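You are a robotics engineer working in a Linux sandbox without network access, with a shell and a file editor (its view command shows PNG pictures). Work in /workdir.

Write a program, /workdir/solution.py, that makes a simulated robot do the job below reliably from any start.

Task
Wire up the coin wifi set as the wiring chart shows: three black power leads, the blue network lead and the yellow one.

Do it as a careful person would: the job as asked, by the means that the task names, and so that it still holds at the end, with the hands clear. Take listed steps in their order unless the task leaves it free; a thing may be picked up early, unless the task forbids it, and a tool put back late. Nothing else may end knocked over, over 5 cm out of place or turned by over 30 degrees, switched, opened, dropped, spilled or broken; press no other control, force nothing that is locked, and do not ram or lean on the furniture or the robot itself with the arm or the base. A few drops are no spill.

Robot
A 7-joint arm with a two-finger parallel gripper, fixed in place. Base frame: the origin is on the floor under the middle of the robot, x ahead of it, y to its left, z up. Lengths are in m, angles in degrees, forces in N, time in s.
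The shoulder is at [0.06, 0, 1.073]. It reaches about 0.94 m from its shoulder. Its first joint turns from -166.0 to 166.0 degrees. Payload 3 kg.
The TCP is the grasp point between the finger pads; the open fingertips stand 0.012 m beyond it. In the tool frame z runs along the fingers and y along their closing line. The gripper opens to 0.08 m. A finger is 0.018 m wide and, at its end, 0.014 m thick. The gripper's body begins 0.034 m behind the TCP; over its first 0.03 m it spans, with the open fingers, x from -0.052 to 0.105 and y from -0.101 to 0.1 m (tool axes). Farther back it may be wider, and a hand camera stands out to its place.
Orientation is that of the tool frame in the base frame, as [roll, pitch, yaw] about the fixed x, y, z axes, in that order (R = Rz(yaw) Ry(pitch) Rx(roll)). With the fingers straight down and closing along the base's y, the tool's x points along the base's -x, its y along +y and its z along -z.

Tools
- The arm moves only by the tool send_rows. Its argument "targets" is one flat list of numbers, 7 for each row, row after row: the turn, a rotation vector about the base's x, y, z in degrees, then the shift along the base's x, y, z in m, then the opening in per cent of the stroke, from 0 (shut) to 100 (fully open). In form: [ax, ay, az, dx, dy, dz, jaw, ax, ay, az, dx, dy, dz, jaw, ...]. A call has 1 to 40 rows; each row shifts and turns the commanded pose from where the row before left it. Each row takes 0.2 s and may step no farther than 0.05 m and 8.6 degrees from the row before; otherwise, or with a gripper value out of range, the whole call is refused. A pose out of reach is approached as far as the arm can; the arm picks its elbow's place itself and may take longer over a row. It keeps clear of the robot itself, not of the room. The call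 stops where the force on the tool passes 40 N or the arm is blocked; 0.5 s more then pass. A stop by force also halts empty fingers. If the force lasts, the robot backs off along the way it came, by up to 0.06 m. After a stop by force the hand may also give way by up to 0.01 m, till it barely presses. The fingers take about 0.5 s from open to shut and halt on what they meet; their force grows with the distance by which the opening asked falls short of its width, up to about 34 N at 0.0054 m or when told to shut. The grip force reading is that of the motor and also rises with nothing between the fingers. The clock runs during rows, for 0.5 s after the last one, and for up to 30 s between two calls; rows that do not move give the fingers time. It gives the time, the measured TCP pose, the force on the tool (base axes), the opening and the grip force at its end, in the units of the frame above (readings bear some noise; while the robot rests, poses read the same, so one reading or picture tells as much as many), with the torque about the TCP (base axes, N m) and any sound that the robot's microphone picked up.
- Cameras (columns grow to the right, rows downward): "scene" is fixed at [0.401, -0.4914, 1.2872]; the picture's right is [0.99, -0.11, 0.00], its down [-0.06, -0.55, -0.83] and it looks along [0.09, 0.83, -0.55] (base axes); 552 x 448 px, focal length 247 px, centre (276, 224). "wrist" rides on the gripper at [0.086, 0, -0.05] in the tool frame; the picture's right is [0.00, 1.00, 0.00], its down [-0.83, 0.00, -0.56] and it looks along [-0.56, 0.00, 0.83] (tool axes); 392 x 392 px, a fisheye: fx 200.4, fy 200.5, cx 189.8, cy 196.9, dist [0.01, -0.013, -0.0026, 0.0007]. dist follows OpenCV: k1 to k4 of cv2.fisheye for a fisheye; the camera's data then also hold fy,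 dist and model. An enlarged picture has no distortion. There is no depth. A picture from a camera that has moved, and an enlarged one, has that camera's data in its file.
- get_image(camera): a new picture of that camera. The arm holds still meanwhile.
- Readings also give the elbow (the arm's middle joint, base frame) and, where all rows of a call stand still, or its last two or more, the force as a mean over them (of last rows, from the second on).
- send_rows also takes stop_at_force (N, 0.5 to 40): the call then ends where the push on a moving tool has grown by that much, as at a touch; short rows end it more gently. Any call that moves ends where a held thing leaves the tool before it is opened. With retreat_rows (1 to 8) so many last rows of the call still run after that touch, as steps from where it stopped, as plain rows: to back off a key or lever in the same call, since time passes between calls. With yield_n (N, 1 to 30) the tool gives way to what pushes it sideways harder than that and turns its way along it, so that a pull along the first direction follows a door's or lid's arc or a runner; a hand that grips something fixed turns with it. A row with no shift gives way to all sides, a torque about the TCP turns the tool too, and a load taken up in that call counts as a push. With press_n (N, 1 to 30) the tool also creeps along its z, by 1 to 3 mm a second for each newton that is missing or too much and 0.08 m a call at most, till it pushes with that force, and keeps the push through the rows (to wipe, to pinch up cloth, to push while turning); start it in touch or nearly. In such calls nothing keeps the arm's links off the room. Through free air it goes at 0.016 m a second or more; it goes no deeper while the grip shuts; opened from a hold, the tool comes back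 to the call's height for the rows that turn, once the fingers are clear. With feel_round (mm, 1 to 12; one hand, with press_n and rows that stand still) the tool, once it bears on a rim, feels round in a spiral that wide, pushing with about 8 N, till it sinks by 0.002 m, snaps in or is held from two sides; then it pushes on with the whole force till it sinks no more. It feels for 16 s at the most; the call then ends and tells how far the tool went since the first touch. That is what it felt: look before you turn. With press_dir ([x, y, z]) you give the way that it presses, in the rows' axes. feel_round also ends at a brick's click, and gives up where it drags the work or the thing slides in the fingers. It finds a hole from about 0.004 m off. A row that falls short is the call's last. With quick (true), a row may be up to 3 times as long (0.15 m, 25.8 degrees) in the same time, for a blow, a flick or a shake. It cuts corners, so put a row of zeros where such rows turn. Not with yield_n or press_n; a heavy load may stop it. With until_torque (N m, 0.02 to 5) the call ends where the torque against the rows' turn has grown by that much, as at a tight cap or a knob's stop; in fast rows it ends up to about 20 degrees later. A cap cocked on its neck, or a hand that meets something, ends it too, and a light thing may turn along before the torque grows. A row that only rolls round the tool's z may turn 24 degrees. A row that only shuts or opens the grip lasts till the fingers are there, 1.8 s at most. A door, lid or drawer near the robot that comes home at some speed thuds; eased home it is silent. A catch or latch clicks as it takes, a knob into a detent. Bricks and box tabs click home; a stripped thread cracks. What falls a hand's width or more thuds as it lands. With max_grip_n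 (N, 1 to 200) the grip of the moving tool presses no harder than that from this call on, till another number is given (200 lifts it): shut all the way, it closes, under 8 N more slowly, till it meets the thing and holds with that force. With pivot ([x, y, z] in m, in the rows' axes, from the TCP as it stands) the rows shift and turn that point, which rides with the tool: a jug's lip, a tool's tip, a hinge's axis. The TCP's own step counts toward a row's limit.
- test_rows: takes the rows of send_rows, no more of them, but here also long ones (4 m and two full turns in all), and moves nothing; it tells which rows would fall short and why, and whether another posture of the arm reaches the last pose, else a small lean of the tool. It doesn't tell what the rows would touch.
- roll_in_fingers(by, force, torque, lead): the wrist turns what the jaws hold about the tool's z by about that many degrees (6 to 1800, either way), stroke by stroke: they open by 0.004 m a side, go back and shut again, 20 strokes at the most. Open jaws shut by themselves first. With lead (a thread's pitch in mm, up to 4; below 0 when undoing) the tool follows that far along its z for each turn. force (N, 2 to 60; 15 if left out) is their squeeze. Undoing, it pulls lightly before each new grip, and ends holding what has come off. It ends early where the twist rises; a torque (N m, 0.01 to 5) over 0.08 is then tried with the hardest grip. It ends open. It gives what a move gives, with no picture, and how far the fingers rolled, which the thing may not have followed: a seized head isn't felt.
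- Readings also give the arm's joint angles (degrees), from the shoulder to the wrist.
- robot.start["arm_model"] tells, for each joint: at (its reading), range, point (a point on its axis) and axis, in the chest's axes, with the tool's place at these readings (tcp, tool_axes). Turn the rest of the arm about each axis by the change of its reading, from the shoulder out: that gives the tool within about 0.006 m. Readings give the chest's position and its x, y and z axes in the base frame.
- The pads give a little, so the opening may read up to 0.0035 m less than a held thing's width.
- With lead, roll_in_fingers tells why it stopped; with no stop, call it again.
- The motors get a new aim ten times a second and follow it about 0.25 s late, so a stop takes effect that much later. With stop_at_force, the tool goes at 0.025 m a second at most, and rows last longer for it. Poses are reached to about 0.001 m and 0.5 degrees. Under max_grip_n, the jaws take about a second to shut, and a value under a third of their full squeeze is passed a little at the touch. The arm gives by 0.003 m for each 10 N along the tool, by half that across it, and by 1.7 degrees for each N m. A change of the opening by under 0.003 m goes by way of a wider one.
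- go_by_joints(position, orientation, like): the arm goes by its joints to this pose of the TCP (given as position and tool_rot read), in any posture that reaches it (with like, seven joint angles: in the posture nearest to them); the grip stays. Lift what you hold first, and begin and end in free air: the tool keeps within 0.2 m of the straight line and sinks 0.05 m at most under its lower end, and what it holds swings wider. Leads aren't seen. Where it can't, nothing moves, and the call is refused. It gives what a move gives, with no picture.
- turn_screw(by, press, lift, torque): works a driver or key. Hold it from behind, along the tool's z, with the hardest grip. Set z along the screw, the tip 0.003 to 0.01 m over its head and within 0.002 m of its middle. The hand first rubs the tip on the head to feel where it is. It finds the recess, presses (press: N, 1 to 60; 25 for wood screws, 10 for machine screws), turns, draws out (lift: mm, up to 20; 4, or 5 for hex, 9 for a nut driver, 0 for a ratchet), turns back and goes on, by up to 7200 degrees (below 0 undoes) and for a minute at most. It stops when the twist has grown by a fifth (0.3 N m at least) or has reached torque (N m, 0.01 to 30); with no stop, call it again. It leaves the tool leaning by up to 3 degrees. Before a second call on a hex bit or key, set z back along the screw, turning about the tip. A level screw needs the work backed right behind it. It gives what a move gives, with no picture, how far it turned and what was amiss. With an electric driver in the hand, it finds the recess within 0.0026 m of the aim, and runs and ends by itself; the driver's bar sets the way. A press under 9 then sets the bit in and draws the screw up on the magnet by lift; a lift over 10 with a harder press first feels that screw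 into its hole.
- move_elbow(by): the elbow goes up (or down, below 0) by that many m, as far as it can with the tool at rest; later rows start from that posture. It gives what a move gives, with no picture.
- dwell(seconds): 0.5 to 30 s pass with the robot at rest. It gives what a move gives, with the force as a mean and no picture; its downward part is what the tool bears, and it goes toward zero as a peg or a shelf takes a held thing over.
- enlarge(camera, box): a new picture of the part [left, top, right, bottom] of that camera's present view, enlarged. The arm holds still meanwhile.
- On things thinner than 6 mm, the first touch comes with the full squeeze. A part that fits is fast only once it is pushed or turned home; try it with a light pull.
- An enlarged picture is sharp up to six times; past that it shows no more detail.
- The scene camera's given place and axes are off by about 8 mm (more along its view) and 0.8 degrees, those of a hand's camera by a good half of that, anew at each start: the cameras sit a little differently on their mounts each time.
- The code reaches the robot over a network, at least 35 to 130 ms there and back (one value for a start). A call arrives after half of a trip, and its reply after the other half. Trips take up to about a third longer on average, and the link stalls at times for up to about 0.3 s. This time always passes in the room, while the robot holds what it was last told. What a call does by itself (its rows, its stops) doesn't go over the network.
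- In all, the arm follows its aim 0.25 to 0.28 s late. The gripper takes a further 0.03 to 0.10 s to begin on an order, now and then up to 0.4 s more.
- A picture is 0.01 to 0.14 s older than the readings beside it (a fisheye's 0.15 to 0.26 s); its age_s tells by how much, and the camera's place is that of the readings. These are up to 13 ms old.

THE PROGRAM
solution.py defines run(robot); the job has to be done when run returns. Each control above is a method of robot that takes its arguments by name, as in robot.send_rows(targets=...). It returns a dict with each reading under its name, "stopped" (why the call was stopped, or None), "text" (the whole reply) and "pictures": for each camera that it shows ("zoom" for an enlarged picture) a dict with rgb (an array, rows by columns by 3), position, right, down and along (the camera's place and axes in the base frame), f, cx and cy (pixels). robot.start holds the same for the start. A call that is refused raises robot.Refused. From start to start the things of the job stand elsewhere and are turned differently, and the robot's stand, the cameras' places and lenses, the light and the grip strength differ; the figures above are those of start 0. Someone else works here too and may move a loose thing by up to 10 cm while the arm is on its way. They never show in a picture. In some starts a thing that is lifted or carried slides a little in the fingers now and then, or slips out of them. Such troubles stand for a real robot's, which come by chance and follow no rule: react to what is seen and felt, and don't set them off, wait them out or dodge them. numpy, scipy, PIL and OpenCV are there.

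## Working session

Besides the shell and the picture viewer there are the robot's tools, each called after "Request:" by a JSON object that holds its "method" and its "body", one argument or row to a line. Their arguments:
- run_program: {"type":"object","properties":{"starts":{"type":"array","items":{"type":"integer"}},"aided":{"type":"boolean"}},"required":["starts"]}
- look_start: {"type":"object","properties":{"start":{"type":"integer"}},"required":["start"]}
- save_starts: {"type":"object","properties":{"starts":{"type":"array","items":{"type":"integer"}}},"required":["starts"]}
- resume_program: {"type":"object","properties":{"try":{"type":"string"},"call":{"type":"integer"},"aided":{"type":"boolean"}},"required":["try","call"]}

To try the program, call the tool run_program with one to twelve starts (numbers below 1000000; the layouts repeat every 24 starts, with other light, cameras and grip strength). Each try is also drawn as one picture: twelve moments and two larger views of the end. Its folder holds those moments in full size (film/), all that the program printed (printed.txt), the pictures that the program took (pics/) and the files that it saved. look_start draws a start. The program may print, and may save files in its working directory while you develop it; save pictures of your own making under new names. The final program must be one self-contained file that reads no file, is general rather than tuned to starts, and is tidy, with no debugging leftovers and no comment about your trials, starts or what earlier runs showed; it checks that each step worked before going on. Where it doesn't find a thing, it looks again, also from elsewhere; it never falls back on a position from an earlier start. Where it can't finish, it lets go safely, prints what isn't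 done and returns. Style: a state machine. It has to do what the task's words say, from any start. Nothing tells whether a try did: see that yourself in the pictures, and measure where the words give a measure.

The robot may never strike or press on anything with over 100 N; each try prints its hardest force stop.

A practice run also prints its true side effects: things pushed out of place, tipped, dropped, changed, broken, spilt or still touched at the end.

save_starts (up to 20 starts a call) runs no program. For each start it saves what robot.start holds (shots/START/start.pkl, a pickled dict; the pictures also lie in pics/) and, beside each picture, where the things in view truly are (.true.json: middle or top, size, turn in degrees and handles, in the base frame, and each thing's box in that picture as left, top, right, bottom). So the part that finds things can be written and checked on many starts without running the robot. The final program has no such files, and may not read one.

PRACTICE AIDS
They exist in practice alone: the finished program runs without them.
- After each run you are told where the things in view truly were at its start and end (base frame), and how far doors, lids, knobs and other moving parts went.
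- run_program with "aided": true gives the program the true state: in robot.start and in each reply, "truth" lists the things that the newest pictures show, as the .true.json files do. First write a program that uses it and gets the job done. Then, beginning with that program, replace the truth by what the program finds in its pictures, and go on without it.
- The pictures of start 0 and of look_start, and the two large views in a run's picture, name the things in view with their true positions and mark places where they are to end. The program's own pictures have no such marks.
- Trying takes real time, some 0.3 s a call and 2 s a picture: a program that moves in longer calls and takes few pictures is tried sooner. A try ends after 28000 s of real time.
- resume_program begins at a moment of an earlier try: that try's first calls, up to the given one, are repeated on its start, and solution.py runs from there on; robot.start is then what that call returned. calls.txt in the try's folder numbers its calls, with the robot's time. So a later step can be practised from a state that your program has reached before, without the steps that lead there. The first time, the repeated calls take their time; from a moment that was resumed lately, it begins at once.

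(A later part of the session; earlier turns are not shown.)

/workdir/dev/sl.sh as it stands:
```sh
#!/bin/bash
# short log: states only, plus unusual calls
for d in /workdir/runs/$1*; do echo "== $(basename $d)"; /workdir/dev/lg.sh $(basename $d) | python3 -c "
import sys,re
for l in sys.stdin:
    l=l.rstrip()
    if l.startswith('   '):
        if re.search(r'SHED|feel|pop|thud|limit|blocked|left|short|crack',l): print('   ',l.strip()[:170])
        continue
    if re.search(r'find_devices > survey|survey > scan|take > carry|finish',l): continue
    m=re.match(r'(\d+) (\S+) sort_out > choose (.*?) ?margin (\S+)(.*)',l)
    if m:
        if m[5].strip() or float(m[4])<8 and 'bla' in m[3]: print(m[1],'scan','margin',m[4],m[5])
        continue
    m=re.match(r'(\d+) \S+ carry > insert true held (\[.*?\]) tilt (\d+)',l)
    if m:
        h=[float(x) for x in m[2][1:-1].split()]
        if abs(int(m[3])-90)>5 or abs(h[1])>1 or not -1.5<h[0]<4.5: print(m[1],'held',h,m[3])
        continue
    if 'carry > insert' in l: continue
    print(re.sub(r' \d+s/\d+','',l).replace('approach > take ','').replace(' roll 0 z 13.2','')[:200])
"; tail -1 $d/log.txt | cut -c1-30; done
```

```bash
cd /workdir && cat src/h_job.py
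```

```text
# ---------------------------------------------------------------- the job

# The wiring chart: the two sockets of each lead, by its colour.
CHART = {"black": [("hub 24 V", "aerial 24 V"), ("hub 9 V", "modem 9 V"), ("hub 5 V", "timer 5 V")],
         "blue": [("modem LAN", "timer NET IN")], "yellow": [("timer NET OUT", "aerial LAN")]}
TRIES = 20                  # for each lead
HOME = -0.0135              # a plug's middle when it is fully in
CARRY_Z = 0.06
AHEAD = np.array([1.0, 0.0, 0.0])
LEANS = [(0, 0), (5, 0), (9, 0), (13, 0), (14, 8), (16, 12), (20, 14)]      # pitch and roll of the hand at ever farther sockets
SEATED_GRIP = np.array([0.004, 0, -0.007])      # from the TCP to the middle of a plug that is gripped in its socket

# Camera place and hand pitch for a look over the whole table.
LOOKOUTS = [((-0.15, 0.12, 0.45), -26), ((-0.21, 0.19, 0.45), -19), ((-0.19, 0.05, 0.45), -21)]

# Camera place, hand angles and devices for the pictures that fix the row and the camera's mount.
SURVEY = [((-0.20, 0.33, 0.17), (0, 15, 0), ("modem", "hub")), ((-0.15, 0.28, 0.19), (40, -15, 0), ("modem",)),
          ((-0.15, 0.28, 0.17), (-45, 0, 10), ("hub",)), ((-0.17, 0.10, 0.12), (0, 20, -15), ("hub", "timer")),
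          ((-0.17, -0.06, 0.22), (30, -15, 0), ("timer",)), ((-0.17, -0.10, 0.15), (-25, 10, 15), ("timer", "aerial"))]


def seated(colour, socket):
    return Plug(colour, socket_place(socket) + HOME * AHEAD, 0, 1.0)


def other_end(socket):
    return next(b if a == socket else a for wires in CHART.values() for a, b in wires if socket in (a, b))


def shut_in(plug, socket):
    """Whether a plug in the socket would hang over this one."""
    return plug.p[0] > -0.1 and abs(plug.p[1] - SOCKETS[socket][1]) < 0.035


def peril(plug):
    """From 0 to 2: how surely a plug and its half of the lead would slide over the table's edge if left alone."""
    return ramp(fold([plug])[0], TABLE_EDGE + 0.01, TABLE_EDGE - 0.01) * (1 + ramp(plug.p[0], TABLE_EDGE + 0.1, TABLE_EDGE + 0.02))


class Step:
    """One thing to do with a lead: the state that begins it, the plug, its mate and where the plug is to go."""

    def __init__(self, cost, state, plug, mate, grasp, socket=None):
        self.cost, self.state, self.plug, self.mate, self.grasp, self.socket = cost, state, plug, mate, grasp, socket
        self.fold = fold([plug])            # what the cable swings about
        self.askew = False                  # whether a network plug turned out not to lie flat
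        self.line = None                    # the course of a lead that is pinched
        self.landing = None                 # where the mate is to lie if the lead is hoisted
        self.shunned = np.zeros((0, 2))     # places that the plug has to keep away from


class Job:
    """A state machine: each state is a method that returns the next one, or None at the end."""

    def __init__(self, robot):
        self.arm, self.pairing = Arm(robot), Pairing()
        self.plugged, self.loose = {}, []           # plugs by their socket, and those on the table
        self.doubtful, self.felt = [], set()        # sockets to be checked by touch, and those that were
        self.failures, self.pinches = [], []        # plugs that could not be taken, and spots that were pinched
        self.unplugged, self.straightened = [], set()       # sockets that were emptied again, and leads just pulled straight
        self.tries, self.idle_looks = {wire: 0 for wires in CHART.values() for wire in wires}, 0
        self.sheet = self.step = self.held = None

    # ------------------------------------------------ helpers

    def room(self):
        return Room(self.plugged.values())

    def plugs(self):
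        return [*self.plugged.values(), *self.loose]

    def pairs(self, colour):
        """The two plugs of each lead of a colour; None stands for one that isn't seen."""
        if colour == "black":
            return self.pairing.pairs()
        return [([plug for plug in self.plugs() if plug.colour == colour] + [None, None])[:2]]

    def mate(self, plug):
        return next((a if b is plug else b for a, b in self.pairs(plug.colour) if plug in (a, b)), None)

    def empty(self, wire):
        return [socket for socket in wire if socket not in self.plugged]

    def pose_at(self, socket, held=SEATED_GRIP):
        """The hand's place and angles with a plug in the socket: upright, or leaning towards the shoulder to reach it."""
        p = socket_place(socket) + HOME * AHEAD
        side = np.sign(p[1] - self.arm.frame.local(SHOULDER)[1]) * (SOCKETS[socket][0] == "power")
        for pitch, roll in LEANS:
            angles = np.array([0, pitch, side * roll], float)
            if self.arm.reaches(p - SEATED_GRIP, angles):
                break
        return p - turn(AHEAD, angles[2]) @ held, angles

    def pitch_at(self, socket):
        return self.pose_at(socket)[1][1]

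    def has_failed(self, plug):
        """How often a plug could not be taken from where it lies."""
        return sum(old.offset(plug) < 0.01 for old in self.failures)

    def plan_grasp(self, plug, pitch=0.0):
        grasp = plan_grasp(self.sheet, relief(self.sheet, plug, self.plugs()), self.room(), self.arm, plug, pitch)
        if grasp:
            grasp.cost += REMEDY_COST * self.has_failed(plug)
        return grasp

    def plan_pinch(self, plug, mate):
        """A step that moves a plug by its cable, pinched as near to the plug as the fingers have room; or None."""
        line, heights = course(self.sheet, plug, mate, self.plugs()), relief(self.sheet, plug, self.plugs())
        colour, room, best = (plug or mate).colour, self.room(), None
        for k in range(int((PLUG_LENGTH + 0.018) / STRIDE), min(len(line) - 4, int(0.75 * CABLE_LENGTH[colour] / STRIDE))):
            cost = 15 * (k * STRIDE - PLUG_LENGTH) + 3 * sum(np.linalg.norm(line[k] - old) < 0.02 for old in self.pinches)
            if not best or PINCH_COST[KIND[colour]] + cost < best.grasp.cost:
                grasp = pinch_at(self.sheet, heights, room, self.arm, colour, line[k], bearing(line[k - 3] - line[k + 3]))
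                if grasp:
                    grasp.cost += cost
                    best = Step(0.9, self.pinch, plug or Plug(colour, np.r_[line[8], PLUG_Z], 0), mate, grasp)
                    best.line = line
        return best

    def plan_landing(self, step, plug, pivot, radius, margin=0.06, reach=0.72, taut=False):
        """Where a plug is best laid down in this step, out of the way of the leads that come before its own."""
        shunned = [step.shunned]
        for colour in itertools.takewhile(plug.colour.__ne__, CHART):
            for a, b in filter(self.empty, CHART[colour]):
                shunned += [np.linspace(stub(a), stub(b), 20) - [out, 0] for out in (0.02, 0.06, 0.1)]
        tethers = [(self.arm.frame.local(SHOULDER), 0, reach)]
        if taut:
            tethers.append((pivot, radius - 0.005, radius + 0.005))
        elif step.mate in self.plugged.values():
            tethers.append((step.mate.p, 0, CABLE_LENGTH[plug.colour] - 0.02))
        others = [p for p in self.loose if p is not step.plug and (p is not step.mate or plug is step.plug)]
        heights = relief(self.sheet, step.plug, self.plugs())
        return plan_landing(self.sheet, heights, plug, pivot, radius, margin, tethers, others, np.vstack(shunned))

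    def plan_hoist(self, step):
        """The step, made to lift the whole lead by its plug and lay it out afresh."""
        length, near = CABLE_LENGTH[step.plug.colour], Plug(step.plug.colour, np.r_[stub(other_end(step.socket)), PLUG_Z], 0)
        pivot, margin = stub(step.socket) - [0.06, 0], 0.12 if near.kind == "power" else 0.08
        step.landing = self.plan_landing(step, near, pivot, 0.82 * length, margin, min(1.15 - length, 0.72))
        step.cost = 0.1 * (step.grasp.cost - step.landing.score)
        return step

    def plan_unplug(self, plug, mate):
        socket = next(name for name, inside in self.plugged.items() if inside is plug)
        grasp = Grasp(7 + 3 * self.unplugged.count(socket), *self.pose_at(socket), 2 * HALF_WIDTH[plug.kind] + 0.01)
        return Step(0, self.unplug, plug, mate, grasp, socket)

    def travel(self, p, angles, height=0.085, arch=0.0, step=0.035, **options):
        arm = self.arm
        angles = np.r_[arm.wrist_yaw(p, angles[0]), angles[1:]]
        for _ in range(3):
            stops = self.room().route((arm.p, arm.angles), (p, angles), arm.opening, height, arch)
            if arm.send(arm.rows(stops, step), **options) or arm.stopped:
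                break
            arm.move(np.r_[min(arm.p[0], -0.1), arm.p[1], max(arm.p[2], 0.13)], (arm.angles[0], 0, 0), stop_at_force=5)
            if arm.p[2] > 0.08:
                arm.relax()
        return not arm.stopped and np.linalg.norm(arm.p - p) < 0.01

    def carry_to(self, p, yaw, **options):
        """Take what is held there in an arch, so that its cable swings over the other leads."""
        angles, arch = (yaw, self.step.grasp.angles[1], 0), 0.2 * CABLE_LENGTH[self.step.plug.colour]
        return self.travel(p, angles, CARRY_Z, arch, 0.02, **options)

    def point_camera(self, place, angles):
        self.travel(np.array(place) - hand_axes(*angles) @ CAMERA, angles)
        if self.arm.p[2] > 0.3:
            self.arm.relax()
        return self.arm.look()

    def close_up(self, grasp):
        """A sheet of the table round a grasp, seen from just above it."""
        arm, room, angles = self.arm, self.room(), np.array([grasp.angles[0], 0, 0])
        arm.opening = grasp.opening
        for ahead in (0.045, 0.02, 0.0):
            p = np.r_[(grasp.p + ahead * heading(angles[0]))[:2], 0.085]
            if room.lowest(p, angles, arm.opening) < 0.07:
                break
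        self.travel(p, angles)
        view = arm.zoom(arm.look(), np.r_[grasp.p[:2], PLUG_Z] + block(-0.05, 0.05, 0.05, 0) @ turn(UP, angles[0]).T)
        return Sheet([view], arm.frame, grasp.p[:2] - 0.07, grasp.p[:2] + 0.07, 0.0004)

    def come_down(self, grasp):
        """Lower the open fingers into a grasp; False if something is in the way."""
        arm, above = self.arm, grasp.p + 0.014 * UP
        arm.opening, angles = grasp.opening, np.r_[arm.wrist_yaw(above, grasp.angles[0]), grasp.angles[1:]]
        if not (self.travel(above + 0.012 * UP, angles, height=0.07) and arm.settle(above, angles)):
            return False
        if abs(arm.angles - angles).max() > 3:
            return False
        if arm.move(grasp.p, angles, step=0.0012, stop_at_force=3) and np.linalg.norm(grasp.p - arm.p) > 0.0006:
            arm.move(grasp.p, angles, stop_at_force=3)
        reached = arm.p[2] < grasp.top
        if reached and (arm.stopped or arm.force[2] > 2):
            arm.move(arm.p + 0.0007 * UP)
        return reached

    def shut_on_plug(self):
        """Shut lightly, and squeeze only if the plug alone is between the fingers."""
        arm, step = self.arm, self.step
        arm.grip(0, 8)
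        widest = 0.0132 if step.plug.kind == "power" else 0.0162 if step.grasp.cost > 1 else 0.019
        if 0.009 < arm.gap < widest:
            arm.grip(0)
        step.askew = step.plug.kind == "net" and not 0.0126 < arm.gap < 0.0158
        return 0.009 < arm.gap < widest

    def shed(self):
        """Tip the held plug's tail down, so that a cable that lies across it slides off."""
        arm, sign = self.arm, -1 if self.step.grasp.backwards else 1
        p, level = np.r_[min(arm.p[0], -0.1), arm.p[1], 0.12], (arm.angles[0], 0, 0)
        if self.travel(p, level, CARRY_Z, step=0.015):
            for pitch in (55, 40, 25):
                angles = (arm.angles[0], sign * pitch, 0)
                if arm.reaches(p, angles) and self.room().lowest(p, angles, arm.gap) < p[2] - 0.01 and arm.can_follow([(p, angles)]):
                    arm.move(p, angles)
                    arm.rest(1.0)
                    arm.move(p, level)
                    break

    def holding(self):
        return self.arm.gap > 0.007

    def let_go(self, opening):
        """Open so far, rise clear of the devices and open fully, so that nothing rides along."""
        arm = self.arm
        arm.grip(opening)
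        arm.move(np.r_[arm.p[:2], max(arm.p[2], 0.075)], step=0.012)
        arm.grip(STROKE)

    # ------------------------------------------------ finding things

    def find_devices(self):
        arm = self.arm
        views = [View(picture) for picture in arm.reply["pictures"].values()]
        arm.move(np.r_[arm.p[:2], 1.1])
        for way in (45, 0, -45, 90, -90, None):
            row, misfit = find_row(views)
            if misfit < 0.7:
                arm.move(row.world([-0.2, 0.1, 0.35]), (row.yaw, 0, 0))
                row, misfit = find_row([arm.look()])
                if misfit < 0.45:
                    arm.work_in(row)
                    return self.survey
            if way is not None:
                arm.move(0.4 * heading(way) + 1.15 * UP, (way, 15, 0))
                views = [arm.look()]
        print("The coin wifi set was not found.")
        return self.finish

    def survey(self):
        arm, sightings = self.arm, []
        for nearer in (0.0, 0.02, -0.02):
            for place, angles, devices in SURVEY:
                wide = self.point_camera(place + nearer * UP, angles)
                for device in devices:
                    expected = {name: socket_place(name) for name in SOCKETS if name.startswith(device)}
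                    view = arm.zoom(wide, np.vstack([p + block(0, 0, 0.025, 0.02) for p in expected.values()]))
                    sightings += [(view, *found) for found in find_sockets(view, arm.frame, expected, 0.025).items()]
            if len(sightings) >= 10:
                row, arm.mount, miss = adjust(sightings, arm.frame)
                arm.work_in(row)
                if len({name.split()[0] for (_, name, _), m in zip(sightings, miss) if m < 0.6}) >= 3 and np.median(miss) < 0.5:
                    return self.scan
        print("The sockets were not found.")
        return self.finish

    def scan(self):
        """Look over the whole table, from another place each time that a look has led to nothing."""
        arm, (place, pitch) = self.arm, LOOKOUTS[self.idle_looks % len(LOOKOUTS)]
        wide = self.point_camera(place, (0, pitch, 0))
        tiles = [arm.zoom(wide, [x, y, 0] + block(-0.11, 0.11, 0.116, 0))
                 for y in place[1] + 0.216 * np.arange(-2, 3) for x in (-0.225, -0.08)]
        self.sheet = Sheet(tiles, arm.frame, (TABLE_EDGE - 0.01, place[1] - 0.54), (0.005, place[1] + 0.54), 0.0006)
        pops, arm.heard = arm.heard.count("pop"), ""
        if pops:
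            self.felt.clear()
        bare = [socket for socket, plug in self.plugged.items()
                if socket not in self.felt and fit_plug(self.sheet, plug, 0.006, 6).score < 0.05]
        self.doubtful = list(self.plugged) if pops > len(bare) else bare
        return self.check_socket if self.doubtful else self.sort_out
< truncated lines 285-318 >
...it reaches with the least dragging."""
        def misfit(pair, wire):
            inside = {socket for socket, plug in self.plugged.items() if plug in pair}
            ends = [plug for plug in pair if plug in self.loose]
            if inside or not ends:
                return 10 * len(inside - set(wire))
            near, far = sorted(Leg(ends, socket).pull for socket in wire)
            return 3 * near + far

        pairs = self.pairs(colour)
        return zip(pairs, min(itertools.permutations(CHART[colour]), key=lambda wires: sum(map(misfit, pairs, wires))))

    def steps(self, pair, wire):
        """The ways to bring one lead on: to plug in one of its ends, or else to bring one into the open."""
        if self.tries[wire] >= TRIES:
            return []
        ends = [(plug, mate) for plug, mate in (pair, pair[::-1]) if plug in self.loose or mate and not plug and self.idle_looks]
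        unplugs = [self.plan_unplug(plug, mate) for plug, mate in (pair, pair[::-1]) if plug in self.plugged.values()]
        for step in unplugs:
            if step.socket not in wire:
                step.cost, step.socket = -1, None
                return [step]
        if not (ends and self.empty(wire)):
            return []
        grasps = {plug: self.plan_grasp(plug) for plug, _ in ends if plug}
        limit = max(REMEDY_COST, min((grasp.cost for grasp in grasps.values() if grasp), default=np.inf))
        if limit > REMEDY_COST:
            remedies = [self.plan_pinch(*end) for end in ends] + unplugs
            remedies = [step for step in remedies if step and step.grasp.cost < limit]
            if remedies:
                step = min(remedies, key=lambda step: step.grasp.cost)
                return [self.plan_hoist(step) if step.socket else step]
        steps = []
        for (plug, mate), socket in itertools.product(ends, self.empty(wire)):
            if grasps.get(plug) and grasps[plug].cost <= limit and (mate or self.idle_looks):
                pitch = self.pitch_at(socket)
                grasp = self.plan_grasp(plug, pitch) if pitch else None
                if not grasp or grasp.cost > limit + 1:
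                    grasp = grasps[plug]
                cost = 0.15 * grasp.cost + 0.7 * (grasp.angles[1] < pitch) + self.harm(plug, mate, socket)
                step = Step(cost, self.make_way, plug, mate, grasp, socket)
                stuck = not mate or mate in grasps and mate.p[0] > -0.1 and (
                    not grasps[mate] or grasps[mate].cost > 8 or shut_in(mate, socket))
                steps.append(self.plan_hoist(step) if stuck else step)
        return steps

    def harm(self, plug, mate, socket):
        """How much plugging this in would cover or drag the plugs that are still loose."""
        leg = Leg([p for p in (plug, mate) if p in self.loose], socket)
        legs, cost = [leg], 0.0
        if mate in self.loose:
            legs.append(Leg([plug, mate], other_end(socket)))
            cost += 1.5 * leg.covers(mate) + 15 * leg.pull + 0.5 * (leg.swing(plug) > leg.swing(mate))
            cost += 5 * (mate.p[0] - plug.p[0]) + 4 * max(peril(mate) - max(peril(plug), 1.4), 0)
        for leg, p in itertools.product(legs, (p for p in self.loose if p not in (plug, mate))):
            cost += 1.5 * leg.covers(p) + 0.5 * leg.covers(p, 0.27) if p.colour == plug.colour else 0.4 * leg.covers(p)
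        return cost

    def make_way(self):
        """First lay a plug of another lead aside, if the next step would leave that lead with no end to take it by."""
        step = self.step
        for colour in CHART:
            for pair in self.pairs(colour):
                ends = sorted((plug for plug in pair if plug in self.loose), key=lambda plug: plug.p[0])
                if step.plug in pair or not any(shut_in(plug, step.socket) for plug in ends):
                    continue
                grasps = {plug: grasp for plug in ends for grasp in [self.plan_grasp(plug)] if grasp and grasp.cost < 8}
                if grasps and all(shut_in(plug, step.socket) for plug in grasps):
                    plug = min(grasps, key=lambda plug: grasps[plug].cost)
                    self.step = Step(0, None, plug, self.mate(plug), grasps[plug])
                    self.step.shunned = Leg([step.plug], step.socket).line
                    return self.approach
        return self.approach

    # ------------------------------------------------ bringing a plug into the open

    def pinch(self):
        """Look at the cable from close by, and pinch it lightly."""
        arm, step = self.arm, self.step
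        self.pinches.append(step.grasp.p[:2])
        sheet, flip = self.close_up(step.grasp), 180 * step.grasp.backwards
        xy, yaw = fit_cable(sheet, step.plug.colour, step.grasp.p[:2], step.grasp.angles[0] - flip)
        grasp = pinch_at(sheet, relief(sheet, None, []), self.room(), arm, step.plug.colour, xy, yaw)
        if not grasp:
            return self.choose
        step.grasp = grasp
        if self.come_down(grasp):
            arm.grip(0.002)
            if 0.0024 < arm.gap < 0.005:
                return self.shift
        self.let_go(0.016)
        return self.scan

    def shift(self):
        """Draw the plug out backwards and up, and lay it on a free place."""
        arm, step, line = self.arm, self.step, self.step.line
        k = np.linalg.norm(line - arm.p[:2], axis=1).argmin()
        ahead, pivot, yaw = k * STRIDE - PLUG_LENGTH / 2, line[:k + 60][-1], arm.angles[0] - 180 * step.grasp.backwards
        laid = self.plan_landing(step, step.plug, pivot, ahead + np.linalg.norm(line[k] - pivot))
        height, angles = 0.04 + 0.9 * min(ahead, 0.3), (laid.yaw + 180 * step.grasp.backwards, 0, 0)
        end = laid.p - ahead * heading(laid.yaw) + 0.011 * UP
        top = np.r_[(laid.p - min(ahead, 0.05) * heading(laid.yaw))[:2], height]
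        back = arm.p - 0.035 * heading(yaw) + 0.035 * UP
        back[0] = min(back[0], max(arm.p[0], -0.11))
        done = (arm.move(back, step=0.005, stop_at_force=5) and self.travel(top, angles, height, step=0.01, stop_at_force=5)
                and self.room().free([(arm.p, arm.angles), (end, arm.angles)], arm.opening)
                and arm.move(end, step=0.01, stop_at_force=4))
        if not done:
            arm.move(np.r_[arm.p[:2], max(0.02, self.room().lowest(arm.p, arm.angles, 0.02))], step=0.01, stop_at_force=4)
        self.pairing.moved(step.plug, laid if done else None)
        self.let_go(0.016)
        return self.scan

    # ------------------------------------------------ moving a plug by its body

    def approach(self):
        """Look at the plug again from close by, and plan its grasp from that."""
        step, plug = self.step, self.step.plug
        sheet = self.close_up(step.grasp)
        seen = fit_plug(sheet, plug, 0.011, 12)
        if seen.score < 0.3 or seen.offset(plug) > 0.013:
            self.failures.append(plug)
            return self.scan
        others = [Plug(p.colour, p.p + seen.p - plug.p, p.yaw) for p in self.plugs() if p is not plug]
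        grasp = plan_grasp(sheet, relief(sheet, seen, [seen, *others]), self.room(), self.arm, seen, step.grasp.angles[1])
        if not grasp or grasp.cost > max(step.grasp.cost + 3, REMEDY_COST):
            self.failures.append(plug)
            return self.choose
        plug.p, plug.yaw, step.grasp = seen.p, seen.yaw, grasp
        return self.take

    def take(self):
        arm, step, plug = self.arm, self.step, self.step.plug
        self.pairing.moved(plug, plug)
        if not (self.come_down(step.grasp) and self.shut_on_plug()):
            return self.give_up
        ready = step.socket and not step.grasp.backwards
        if ready and step.askew:
            if step.mate in self.plugged.values():
                self.straightened ^= {plug.colour}
                if plug.colour not in self.straightened:
                    self.let_go(step.grasp.opening)
                    self.step = self.plan_hoist(self.plan_unplug(step.mate, plug))
                    return self.unplug
            elif not self.has_failed(plug):
                return self.give_up
        self.held = np.array([(plug.p - arm.p) @ heading(plug.yaw), 0, (plug.p[2] - arm.p[2]) / heading(arm.angles[2])[0]])
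        arm.move(np.r_[arm.p[:2], 0.035], step=0.006)
        if lies_across(self.sheet, relief(self.sheet, plug, self.plugs()), plug, -0.09, -0.012):
            self.shed()
        if not self.holding():
            return self.give_up
        if ready and step.askew:
            return self.straighten if step.mate in self.plugged.values() else self.hoist
        if ready and step.grasp.angles[1] >= self.pitch_at(step.socket):
            return self.hoist if step.landing else self.carry
        return self.lay_down

    def give_up(self):
        """Leave the plug where it lies, and think the less of that grasp."""
        self.failures.append(self.step.plug)
        self.let_go(self.step.grasp.opening)
        return self.scan

    def unplug(self):
        """Draw a plug out of its socket, since that is the wrong one or since its mate can't be reached."""
        arm, step, self.held = self.arm, self.step, SEATED_GRIP
        socket = self.plan_unplug(step.plug, step.mate).socket
        self.unplugged.append(socket)
        if not (self.come_down(step.grasp) and self.shut_on_plug()):
            self.let_go(step.grasp.opening)
            return self.scan
        del self.plugged[socket]
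        arm.move(np.r_[-0.05, arm.p[1:]], step=0.002)
        arm.heard = arm.heard.replace("pop", "", 1)
        return self.hoist if step.landing else self.lay_down

    def hoist(self):
        """Lift the plug until its whole lead hangs free, and trail that out so that the mate lies flat on a free place."""
        arm, step, length = self.arm, self.step, CABLE_LENGTH[self.step.plug.colour]
        landing, height = step.landing or self.plan_hoist(step).landing, length + 0.06
        foot, end = np.array([-0.17, np.clip(arm.p[1], -0.2, 0.3), 0.14]), landing.p - 0.8 * length * heading(landing.yaw)
        end = np.array([min(end[0], -0.12), end[1], 0.55 * height])
        yaw = wrap(landing.yaw + 180)
        yaw -= 90 * np.sign(yaw) * step.askew
        if not (self.carry_to(foot, yaw) and arm.move(np.r_[foot[:2], height], stop_at_force=5) and self.holding()):
            arm.move(foot, step=0.02)
            return self.lay_down
        arm.move(np.r_[(landing.p + 0.06 * heading(yaw))[:2], height], step=0.012)
        arm.rest(3.0)
        arm.move(end, step=0.012)
        self.pairing.moved(step.mate, landing)
        step.fold = (landing.p + end)[:2] / 2
        return self.carry if self.holding() and not step.askew else self.lay_down

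    def straighten(self):
        """Pull the lead straight from its plugged end, so that its own twist rolls the plug flat once it is let go."""
        arm, step, length = self.arm, self.step, CABLE_LENGTH[self.step.plug.colour] + 0.02
        step.fold = step.mate.rear()[:2]
        yaw = self.plan_landing(step, step.plug, step.fold, length, margin=0.05, taut=True).yaw
        slack, taut = (np.r_[step.fold, 0.05] + (length - less) * heading(yaw) for less in (0.1, 0.03))
        if not (self.carry_to(slack, yaw, stop_at_force=6) and arm.move(taut, step=0.005, stop_at_force=3)):
            return self.lay_down
        arm.press(heading(yaw), 2.5, 35)
        arm.move(np.r_[(arm.p - 0.008 * heading(yaw))[:2], 0.026], step=0.003, stop_at_force=4)
        self.let_go(0.03)
        return self.scan

    def carry(self):
        arm, (before, angles) = self.arm, self.pose_at(self.step.socket, self.held + 0.02 * AHEAD)
        if self.carry_to(np.r_[-0.075, before[1], CARRY_Z], 0):
            if arm.move(before, angles, step=0.008) and arm.settle(before, angles) and self.holding():
                return self.insert
        return self.lay_down

    def insert(self):
        """Push the plug in, feeling for the hole if need be, until it snaps home."""
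        arm, snaps = self.arm, self.arm.heard.count("snap")
        arm.move(arm.p + 0.027 * AHEAD, step=0.0015, stop_at_force=16)
        for spiral in (4, 7):
            if arm.heard.count("snap") == snaps and self.holding():
                arm.press(AHEAD, 18, 10, feel_round=spiral)
        return self.try_hold if arm.heard.count("snap") > snaps else self.withdraw

    def try_hold(self):
        """A plug that is home stands a light pull."""
        arm, step, x = self.arm, self.step, self.arm.p[0]
        arm.press(-AHEAD, 3, 5)
        if arm.p[0] < x - 0.005 or not self.holding():
            return self.withdraw
        arm.move(arm.p + 0.008 * AHEAD, step=0.001, stop_at_force=14)
        self.plugged[step.socket] = seated(step.plug.colour, step.socket)
        self.pairing.moved(step.plug, self.plugged[step.socket])
        self.let_go(2 * HALF_WIDTH[step.plug.kind] + 0.008)
        return self.check_socket if self.doubtful else self.scan

    def withdraw(self):
        self.arm.move(np.r_[-0.05, self.arm.p[1:]], step=0.005)
        return self.lay_down

    def lay_down(self):
        """Put the plug on a free place, from where it can be taken afresh."""
        arm, step, plug, flip = self.arm, self.step, self.step.plug, 180 * self.step.grasp.backwards
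        if self.holding():
            plug.p = np.r_[arm.p[:2], PLUG_Z]
            laid = self.plan_landing(step, plug, step.fold, np.linalg.norm(plug.p[:2] - step.fold))
            self.carry_to(laid.p + 0.03 * UP, laid.yaw + flip)
        if self.holding():
            arm.move(np.r_[arm.p[:2], PLUG_Z + 0.001 - self.held[2]], step=0.002, stop_at_force=3)
        self.pairing.moved(plug, Plug(plug.colour, np.r_[arm.p[:2], PLUG_Z], arm.angles[0] + flip) if self.holding() else None)
        self.let_go(0.024)
        return self.scan

    def check_socket(self):
        """Feel for a plug that may have been pulled out, and push it home if it is there."""
        arm, plug, self.held = self.arm, self.plugged[self.doubtful.pop()], SEATED_GRIP
        step = self.step = self.plan_unplug(plug, self.mate(plug))
        self.felt.add(step.socket)
        del self.plugged[step.socket]
        reached = self.come_down(step.grasp)
        if reached and self.shut_on_plug():
            arm.move(arm.p + 0.01 * AHEAD, step=0.001, stop_at_force=14)
            return self.try_hold
        if not reached or self.holding():
            self.plugged[step.socket] = plug
        else:
            self.pairing.moved(plug, None)
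        self.let_go(step.grasp.opening)
        return self.check_socket if self.doubtful else self.scan

    def finish(self):
        for colour, wires in CHART.items():
            for a, b in filter(self.empty, wires):
                print(f"Not done: the {colour} lead from {a} to {b}.")


def run(robot):
    state = Job(robot).find_devices
    while state:
        state = state()
```

```bash
cd /workdir && sed -n 240,285p src/h_job.py; dev/sl.sh 032_start34; dev/sl.sh 032_start37
```

```text
        for way in (45, 0, -45, 90, -90, None):
            row, misfit = find_row(views)
            if misfit < 0.7:
                arm.move(row.world([-0.2, 0.1, 0.35]), (row.yaw, 0, 0))
                row, misfit = find_row([arm.look()])
                if misfit < 0.45:
                    arm.work_in(row)
                    return self.survey
            if way is not None:
                arm.move(0.4 * heading(way) + 1.15 * UP, (way, 15, 0))
                views = [arm.look()]
        print("The coin wifi set was not found.")
        return self.finish

    def survey(self):
        arm, sightings = self.arm, []
        for nearer in (0.0, 0.02, -0.02):
            for place, angles, devices in SURVEY:
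                wide = self.point_camera(place + nearer * UP, angles)
                for device in devices:
                    expected = {name: socket_place(name) for name in SOCKETS if name.startswith(device)}
                    view = arm.zoom(wide, np.vstack([p + block(0, 0, 0.025, 0.02) for p in expected.values()]))
                    sightings += [(view, *found) for found in find_sockets(view, arm.frame, expected, 0.025).items()]
            if len(sightings) >= 10:
                row, arm.mount, miss = adjust(sightings, arm.frame)
                arm.work_in(row)
                if len({name.split()[0] for (_, name, _), m in zip(sightings, miss) if m < 0.6}) >= 3 and np.median(miss) < 0.5:
                    return self.scan
        print("The sockets were not found.")
        return self.finish

    def scan(self):
        """Look over the whole table, from another place each time that a look has led to nothing."""
        arm, (place, pitch) = self.arm, LOOKOUTS[self.idle_looks % len(LOOKOUTS)]
        wide = self.point_camera(place, (0, pitch, 0))
        tiles = [arm.zoom(wide, [x, y, 0] + block(-0.11, 0.11, 0.116, 0))
                 for y in place[1] + 0.216 * np.arange(-2, 3) for x in (-0.225, -0.08)]
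        self.sheet = Sheet(tiles, arm.frame, (TABLE_EDGE - 0.01, place[1] - 0.54), (0.005, place[1] + 0.54), 0.0006)
        pops, arm.heard = arm.heard.count("pop"), ""
        if pops:
            self.felt.clear()
        bare = [socket for socket, plug in self.plugged.items()
                if socket not in self.felt and fit_plug(self.sheet, plug, 0.006, 6).score < 0.05]
        self.doubtful = list(self.plugged) if pops > len(bare) else bare
        return self.check_socket if self.doubtful else self.sort_out

== 032_start34
48 bla(-275,107,-67|0.54) -> hub 5 V cost 0.0  roll 0 z 13.6
96 pinch > shift bla(-201,105,-78|0.63) s 21 at [-209.4  149.7] gap 0.0039
102 shift > scan to bla(-240,90,-94|-0.36) at [-237.1  133.9]
119 bla(-240,89,-96|0.58) -> timer 5 V cost 0.0  roll 0 z 13.6
157 bla(-55,122,-76|0.69) -> modem 9 V cost 2.6  roll 8 z 16.8
167 take > hoist gap 0.0104 held [  2.4   0.  -10.6]
174 hoist > carry landing bla(-240,60,-104|-5.02)
205 bla(-210,95,-91|0.60) -> hub 9 V cost 0.2  roll 0 z 13.6
    SHED [-209.6   94.6  119.7] [-90.7   0.1  -0.3]
    225 send {press: 18, feel: 4} [-12.2 174.8  33.2] F [ 0.4 -0.1 -0.3] 0.0112 stopped in row 10: sank  snap
248 bla(-138,130,95|0.71) -> aerial 24 V cost 3.1  roll 0 z 16.6
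    SHED [-139.2  130.7  120. ] [95.4 -0.  -0.3]
295 bla(-185,199,65|0.65) -> hub 24 V cost 0.0  roll 0 z 13.6
334 blu(-97,148,-90|0.80) -> modem LAN cost 4.3  roll 4 z 17.8
    SHED [-100.5  147.1  120.3] [-89.9   0.4   0.1]
    349 send {} [-95.4 199.  183.3] F [-0.6  1.6 -0.3] 0.0003 stopped in row 6: the held thing left the tool; the commanded pose is now the measured one thud
349 carry > lay_down
352 lay_down > scan to bla(-240,60,-104|-5.02) at [-94.8 198. ]
366 scan margin 16.7  SIDE [[-41.4, 22.3]]
370 blu(-88,73,-92|0.97) -> modem LAN cost 1.8  roll 4 z 16.4
405 scan margin 16.7  SIDE [[-41.4, 20.9]]
410 blu(-245,241,-142|0.94) -> timer NET IN cost 0.2  roll 0 z 13.6
430 held [4.7, 0.4, -8.3] 91
449 scan margin 16.7  SIDE [[-40.0, 20.9]] MISSING
461 pinch > shift yel(-40,20,39|0.78) s 126 at [-183.7   16.4] gap 0.0039
468 shift > scan to yel(-140,230,101|-3.22) at [-113.6   82.9]
    469 send {} [-95.1 121.  366.3] F [ 0.2  0.6 -2. ] 0.0801  pop
482 scan > check_socket ['aerial 24 V', 'hub 24 V']
    483 send {} [-18.9 225.6  58.2] F [-0.7  0.7  0.3] 0.0218  thud
492 check_socket > try_hold
497 try_hold > check_socket
508 check_socket > scan
521 scan margin 22.2  MISSING
521 choose > unplug
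    531 send {} [-48.9 225.   32.2] F [0.4 0.6 0.8] 0.0108  pop
531 unplug > hoist
    532 send {} [-171.1  225.1  139.5] F [ 0.8 -1.  -1.1] 0.0108  pop
534 hoist > lay_down landing bla(-130,-230,-89|-0.16)
539 lay_down > scan to bla(-180,270,21|-0.22) at [-180.3  269.3]
552 scan > check_socket ['modem LAN']
563 check_socket > scan
576 scan margin 25.0  FALSE ['bla(-152,163,40|0.43)', 'yel(-130,98,-42|1.01)', 'yel(-258,223,-8|0.44)'] MISPAIRED SIDE [[-146.0, 114.3]] RAISED [([-191.2, 265.6, 13.6], 57), ([-97.9, 306.6, 9.6], 86), ([-130.4, 97.3, 25.6], 101)]
580 bla(-41,-80,-77|0.75) -> aerial 24 V cost 2.8  roll 8 z 17.0
    SHED [-100.5  -77.2  119.4] [-76.6  -0.3   0.2]
621 scan margin 25.0  SIDE [[-97.9, 306.6], [-125.5, 35.8]]
633 pinch > shift bla(-179,253,66|0.55) s 18 at [-186.   214.9] gap 0.004
640 shift > scan to bla(-140,220,79|-2.76) at [-148.5  178.3]
653 scan margin 25.0  SIDE [[-97.9, 309.4], [-123.4, 32.2]]
657 bla(-127,223,33|0.68) -> hub 24 V cost 2.2  roll 0 z 16.6
695 scan margin 25.0  SIDE [[-117.7, 37.9]] MISSING
699 blu(-89,331,82|0.98) -> modem LAN cost 3.6  roll -4 z 18.3
    SHED [-100.2  328.7  119.6] [81.5  0.3 -0.2]
718 held [5.1, 1.0, -12.5] 91
    720 send {press: 18, feel: 4} [-15.5 389.7  38.2] F [-0.9 -0.4  0.2] 0.0142 stopped in row 10: sank  snap
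738 scan margin 25.0  SIDE [[-117.7, 37.9]] MISSING
738 choose > scan
751 scan margin 25.0  SIDE [[-117.7, 37.9]] MISSING
755 yel(-98,74,-33|0.81) -> timer NET OUT cost 3.7  roll 0 z 16.6
758 take > give_up gap 0.0232 held [  2.2   0.  -12. ]
761 give_up > scan
774 scan margin 25.0  SIDE [[-118.4, 37.2]]
778 approach > choose yel(-97,73,-34|0.79) -> timer NET OUT cost 7.9  roll 0 z 16.6
786 pinch > shift yel(-97,73,-34|0.79) s 72 at [-177.9  130.4] gap 0.0039
793 shift > scan to yel(-170,-50,-93|-2.03) at [-164.9   46.5]
811 yel(-225,26,-146|0.93) -> timer NET OUT cost 1.0  roll 0 z 13.6
    SHED [-225.5   27.   117.1] [-79.5  10.3   0.8]
    831 short [-220.5   23.6  122.6] [178.7, 10.2, 147.8] [57.8, 20.7, -4.8, 125.6, 164.4, -32.7, -81.5] clock: 1050.6 position: [0.3395, 0.2812, 0.863] tool_rot: [178.7, 10.
    833 short [-218.5   20.2  127.6] [178.3, 7.3, 150.3] [47.5, 19.7, 3.8, 125.4, 164.8, -33.0, -86.7] clock: 1052.2 position: [0.3433, 0.2802, 0.868] tool_rot: [178.3, 7.3, 
    835 short [-215.5   18.1  131.1] [177.3, 6.7, 152.6] [44.0, 19.0, 6.6, 125.6, 164.8, -32.4, -89.9] clock: 1053.8 position: [0.3469, 0.2809, 0.8715] tool_rot: [177.3, 6.7,
836 carry > lay_down
    837 short [-216.4   14.6  131.4] [176.9, 5.6, 149.5] [40.1, 19.0, 9.7, 125.7, 164.8, -32.5, -87.9] clock: 1055.4 position: [0.3487, 0.2777, 0.8718] tool_rot: [176.9, 5.6,
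    839 short [-217.6   11.2  131.3] [176.6, 4.8, 145.8] [37.4, 18.9, 11.7, 125.9, 164.8, -32.5, -85.0] clock: 1057.2 position: [0.3503, 0.2745, 0.8717] tool_rot: [176.6, 4.8
    841 short [-219.5    8.4  131.7] [176.3, 3.7, 142.8] [33.5, 18.8, 14.8, 126.2, 164.8, -32.4, -82.9] clock: 1058.8 position: [0.3509, 0.2712, 0.8721] tool_rot: [176.3, 3.7
848 lay_down > scan to yel(-210,-30,-131|-0.53) at [-219.5    8.4]
    849 short [-207.7   21.1  115.5] [176.6, 0.5, 151.9] [25.6, 23.8, 23.7, 123.2, 163.1, -32.6, -90.6] clock: 1078.7 position: [0.3503, 0.2885, 0.8559] tool_rot: [176.6, 0.5
    850 short [-207.5   20.9  116. ] [176.6, 0.5, 151.8] [25.4, 23.6, 23.8, 123.2, 163.3, -32.7, -90.8] clock: 1079.5 position: [0.3505, 0.2885, 0.8564] tool_rot: [176.6, 0.5
864 sort_out > None yel(-216,7,-108|0.88) yel(-137,-10,-96|0.78)  margin 25.0 RAISED [([-216.0, 6.1, 9.6], 75)]
864 1088s/1516 sort_out > None
== 032_start37
48 bla(-268,191,-79|0.51) -> modem 9 V cost 0.0  roll 0 z 13.6
89 bla(-228,200,-83|0.61) -> hub 9 V cost 0.0  roll 0 z 13.6
128 bla(-114,265,-104|0.56) -> hub 5 V cost 0.3  roll 0 z 13.6
137 take > hoist gap 0.0107 held [ 2.6  0.  -7.5]
145 hoist > carry landing bla(-130,-180,-89|-2.10)
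176 bla(-170,-57,-86|0.59) -> timer 5 V cost 0.0  roll 0 z 13.6
    190 send {press: 18, feel: 4} [-16.8  59.6  35. ] F [ 0.7 -0.1  0.4] 0.0105 stopped in row 10: sank  snap
219 pinch > shift bla(-193,113,113|0.61) s 18 at [-175.6   71.1] gap 0.0036
225 shift > scan to bla(-230,80,131|-0.22) at [-202.2   48.9]
242 bla(-232,84,132|0.54) -> aerial 24 V cost 0.0  roll 0 z 13.6
281 bla(-174,48,104|0.52) -> hub 24 V cost 0.0  roll 0 z 13.6
318 blu(-152,215,-92|0.76) -> modem LAN cost 0.0  roll 0 z 13.6
    SHED [-151.3  215.9  119.6] [-92.8  -0.1   0.1]
    340 send {press: 18, feel: 4} [-16.3 389.4  34.3] F [-0.6  0.6  0.5] 0.0138 stopped in row 10: sank  snap
359 scan margin 22.4  RAISED [([-16.9, 276.3, 26.6], 88)]
363 blu(-193,214,-81|0.89) -> timer NET IN cost 0.0  roll 0 z 13.6
400 scan margin 22.4  RAISED [([-16.2, 275.6, 26.6], 88)] MISSING
400 choose > scan
413 scan margin 22.4  RAISED [([-16.2, 275.6, 26.6], 88)]
417 yel(-80,149,113|0.55) -> timer NET OUT cost 3.0  roll -4 z 16.4
    SHED [-100.3  147.9  120.9] [112.7   0.2  -0.3]
    433 send {} [-76.  -60.5  60.2] F [ 0.4 -0.  -0.4] 0.0144  pop
    440 send {press: 18, feel: 4} [-14.  -60.8  36.3] F [-0.8  0.8 -0.1] 0.0144 stopped in row 9: sank i snap
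    446 send {} [-92.9 119.3 368. ] F [ 0.4  0.4 -0.3] 0.0798  thud
458 scan > check_socket ['hub 24 V']
466 check_socket > scan
479 scan > check_socket ['timer NET IN']
485 check_socket > try_hold
503 scan margin 22.4  RAISED [([-16.2, 275.6, 25.6], 89), ([-55.9, 128.5, 15.6], 51)] MISSING
503 choose > scan
516 scan margin 22.4  FALSE ['bla(-51,127,-20|0.51)'] RAISED [([-16.2, 275.6, 25.6], 89), ([-55.9, 128.5, 15.6], 51)]
527 pinch > scan bla(-51,127,-20|0.51) s 78 at [-94.7 204.9] gap 0.0801
540 scan margin 22.4  FALSE ['bla(-56,129,166|0.38)'] RAISED [([-16.2, 275.6, 25.6], 89), ([-55.9, 128.5, 15.6], 51)]
540 choose > unplug
    550 send {} [ -50.9 -233.2   33.1] F [ 0.6 -0.4  0. ] 0.0104  pop
550 unplug > hoist
557 hoist > carry landing bla(-130,170,89|-1.42)
585 scan margin 25.0  RAISED [([-16.2, 275.6, 25.6], 89)]
594 pinch > shift bla(-138,100,121|0.56) s 138 at [-104.6  -46.1] gap 0.0034
601 shift > scan to bla(-240,170,95|-0.54) at [-234.8  116.8]
    602 send {} [-95.  119.4 367.1] F [0.1 0.3 0.6] 0.0794  thud
614 scan margin 25.0  RAISED [([-16.2, 275.6, 25.6], 89), ([-16.4, -232.1, 25.6], 89)]
625 pinch > shift bla(-173,143,-94|0.69) s 30 at [-149.   185.1] gap 0.0036
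631 shift > scan to bla(-240,160,146|-0.49) at [-196.4  129.5]
644 scan margin 25.0  RAISED [([-16.2, 275.6, 25.6], 89), ([-219.9, 168.2, 10.6], 66)] MISSING
644 choose > scan
657 scan margin 25.0  RAISED [([-16.2, 275.6, 25.6], 89), ([-219.9, 168.2, 10.6], 66)]
661 bla(-219,169,95|0.37) -> hub 24 V cost 0.0  roll 0 z 13.6
677 held [0.4, 0.4, -4.6] 66
    679 send {press: 18, feel: 4} [-19.9 223.8  39. ] F [-9.1 -1.6  2.8] 0.0109
    680 send {press: 18, feel: 7} [-19.3 223.8  39.8] F [-1.3 -0.4  0. ] 0.0109 stopped in row 10: sank
680 insert > withdraw
681 withdraw > lay_down
686 lay_down > scan to bla(-240,240,95|-0.94) at [-240.4  240.1]
699 scan margin 25.0  RAISED [([-16.2, 275.6, 25.6], 89), ([-239.7, 230.4, 10.6], 66)] MISSING
699 choose > scan
712 sort_out > None yel(-15,109,54|0.96)  margin 25.0 RAISED [([-16.2, 275.6, 25.6], 89), ([-239.7, 230.4, 10.6], 66)] MISSING
712 930s/1307 sort_out > None 
```

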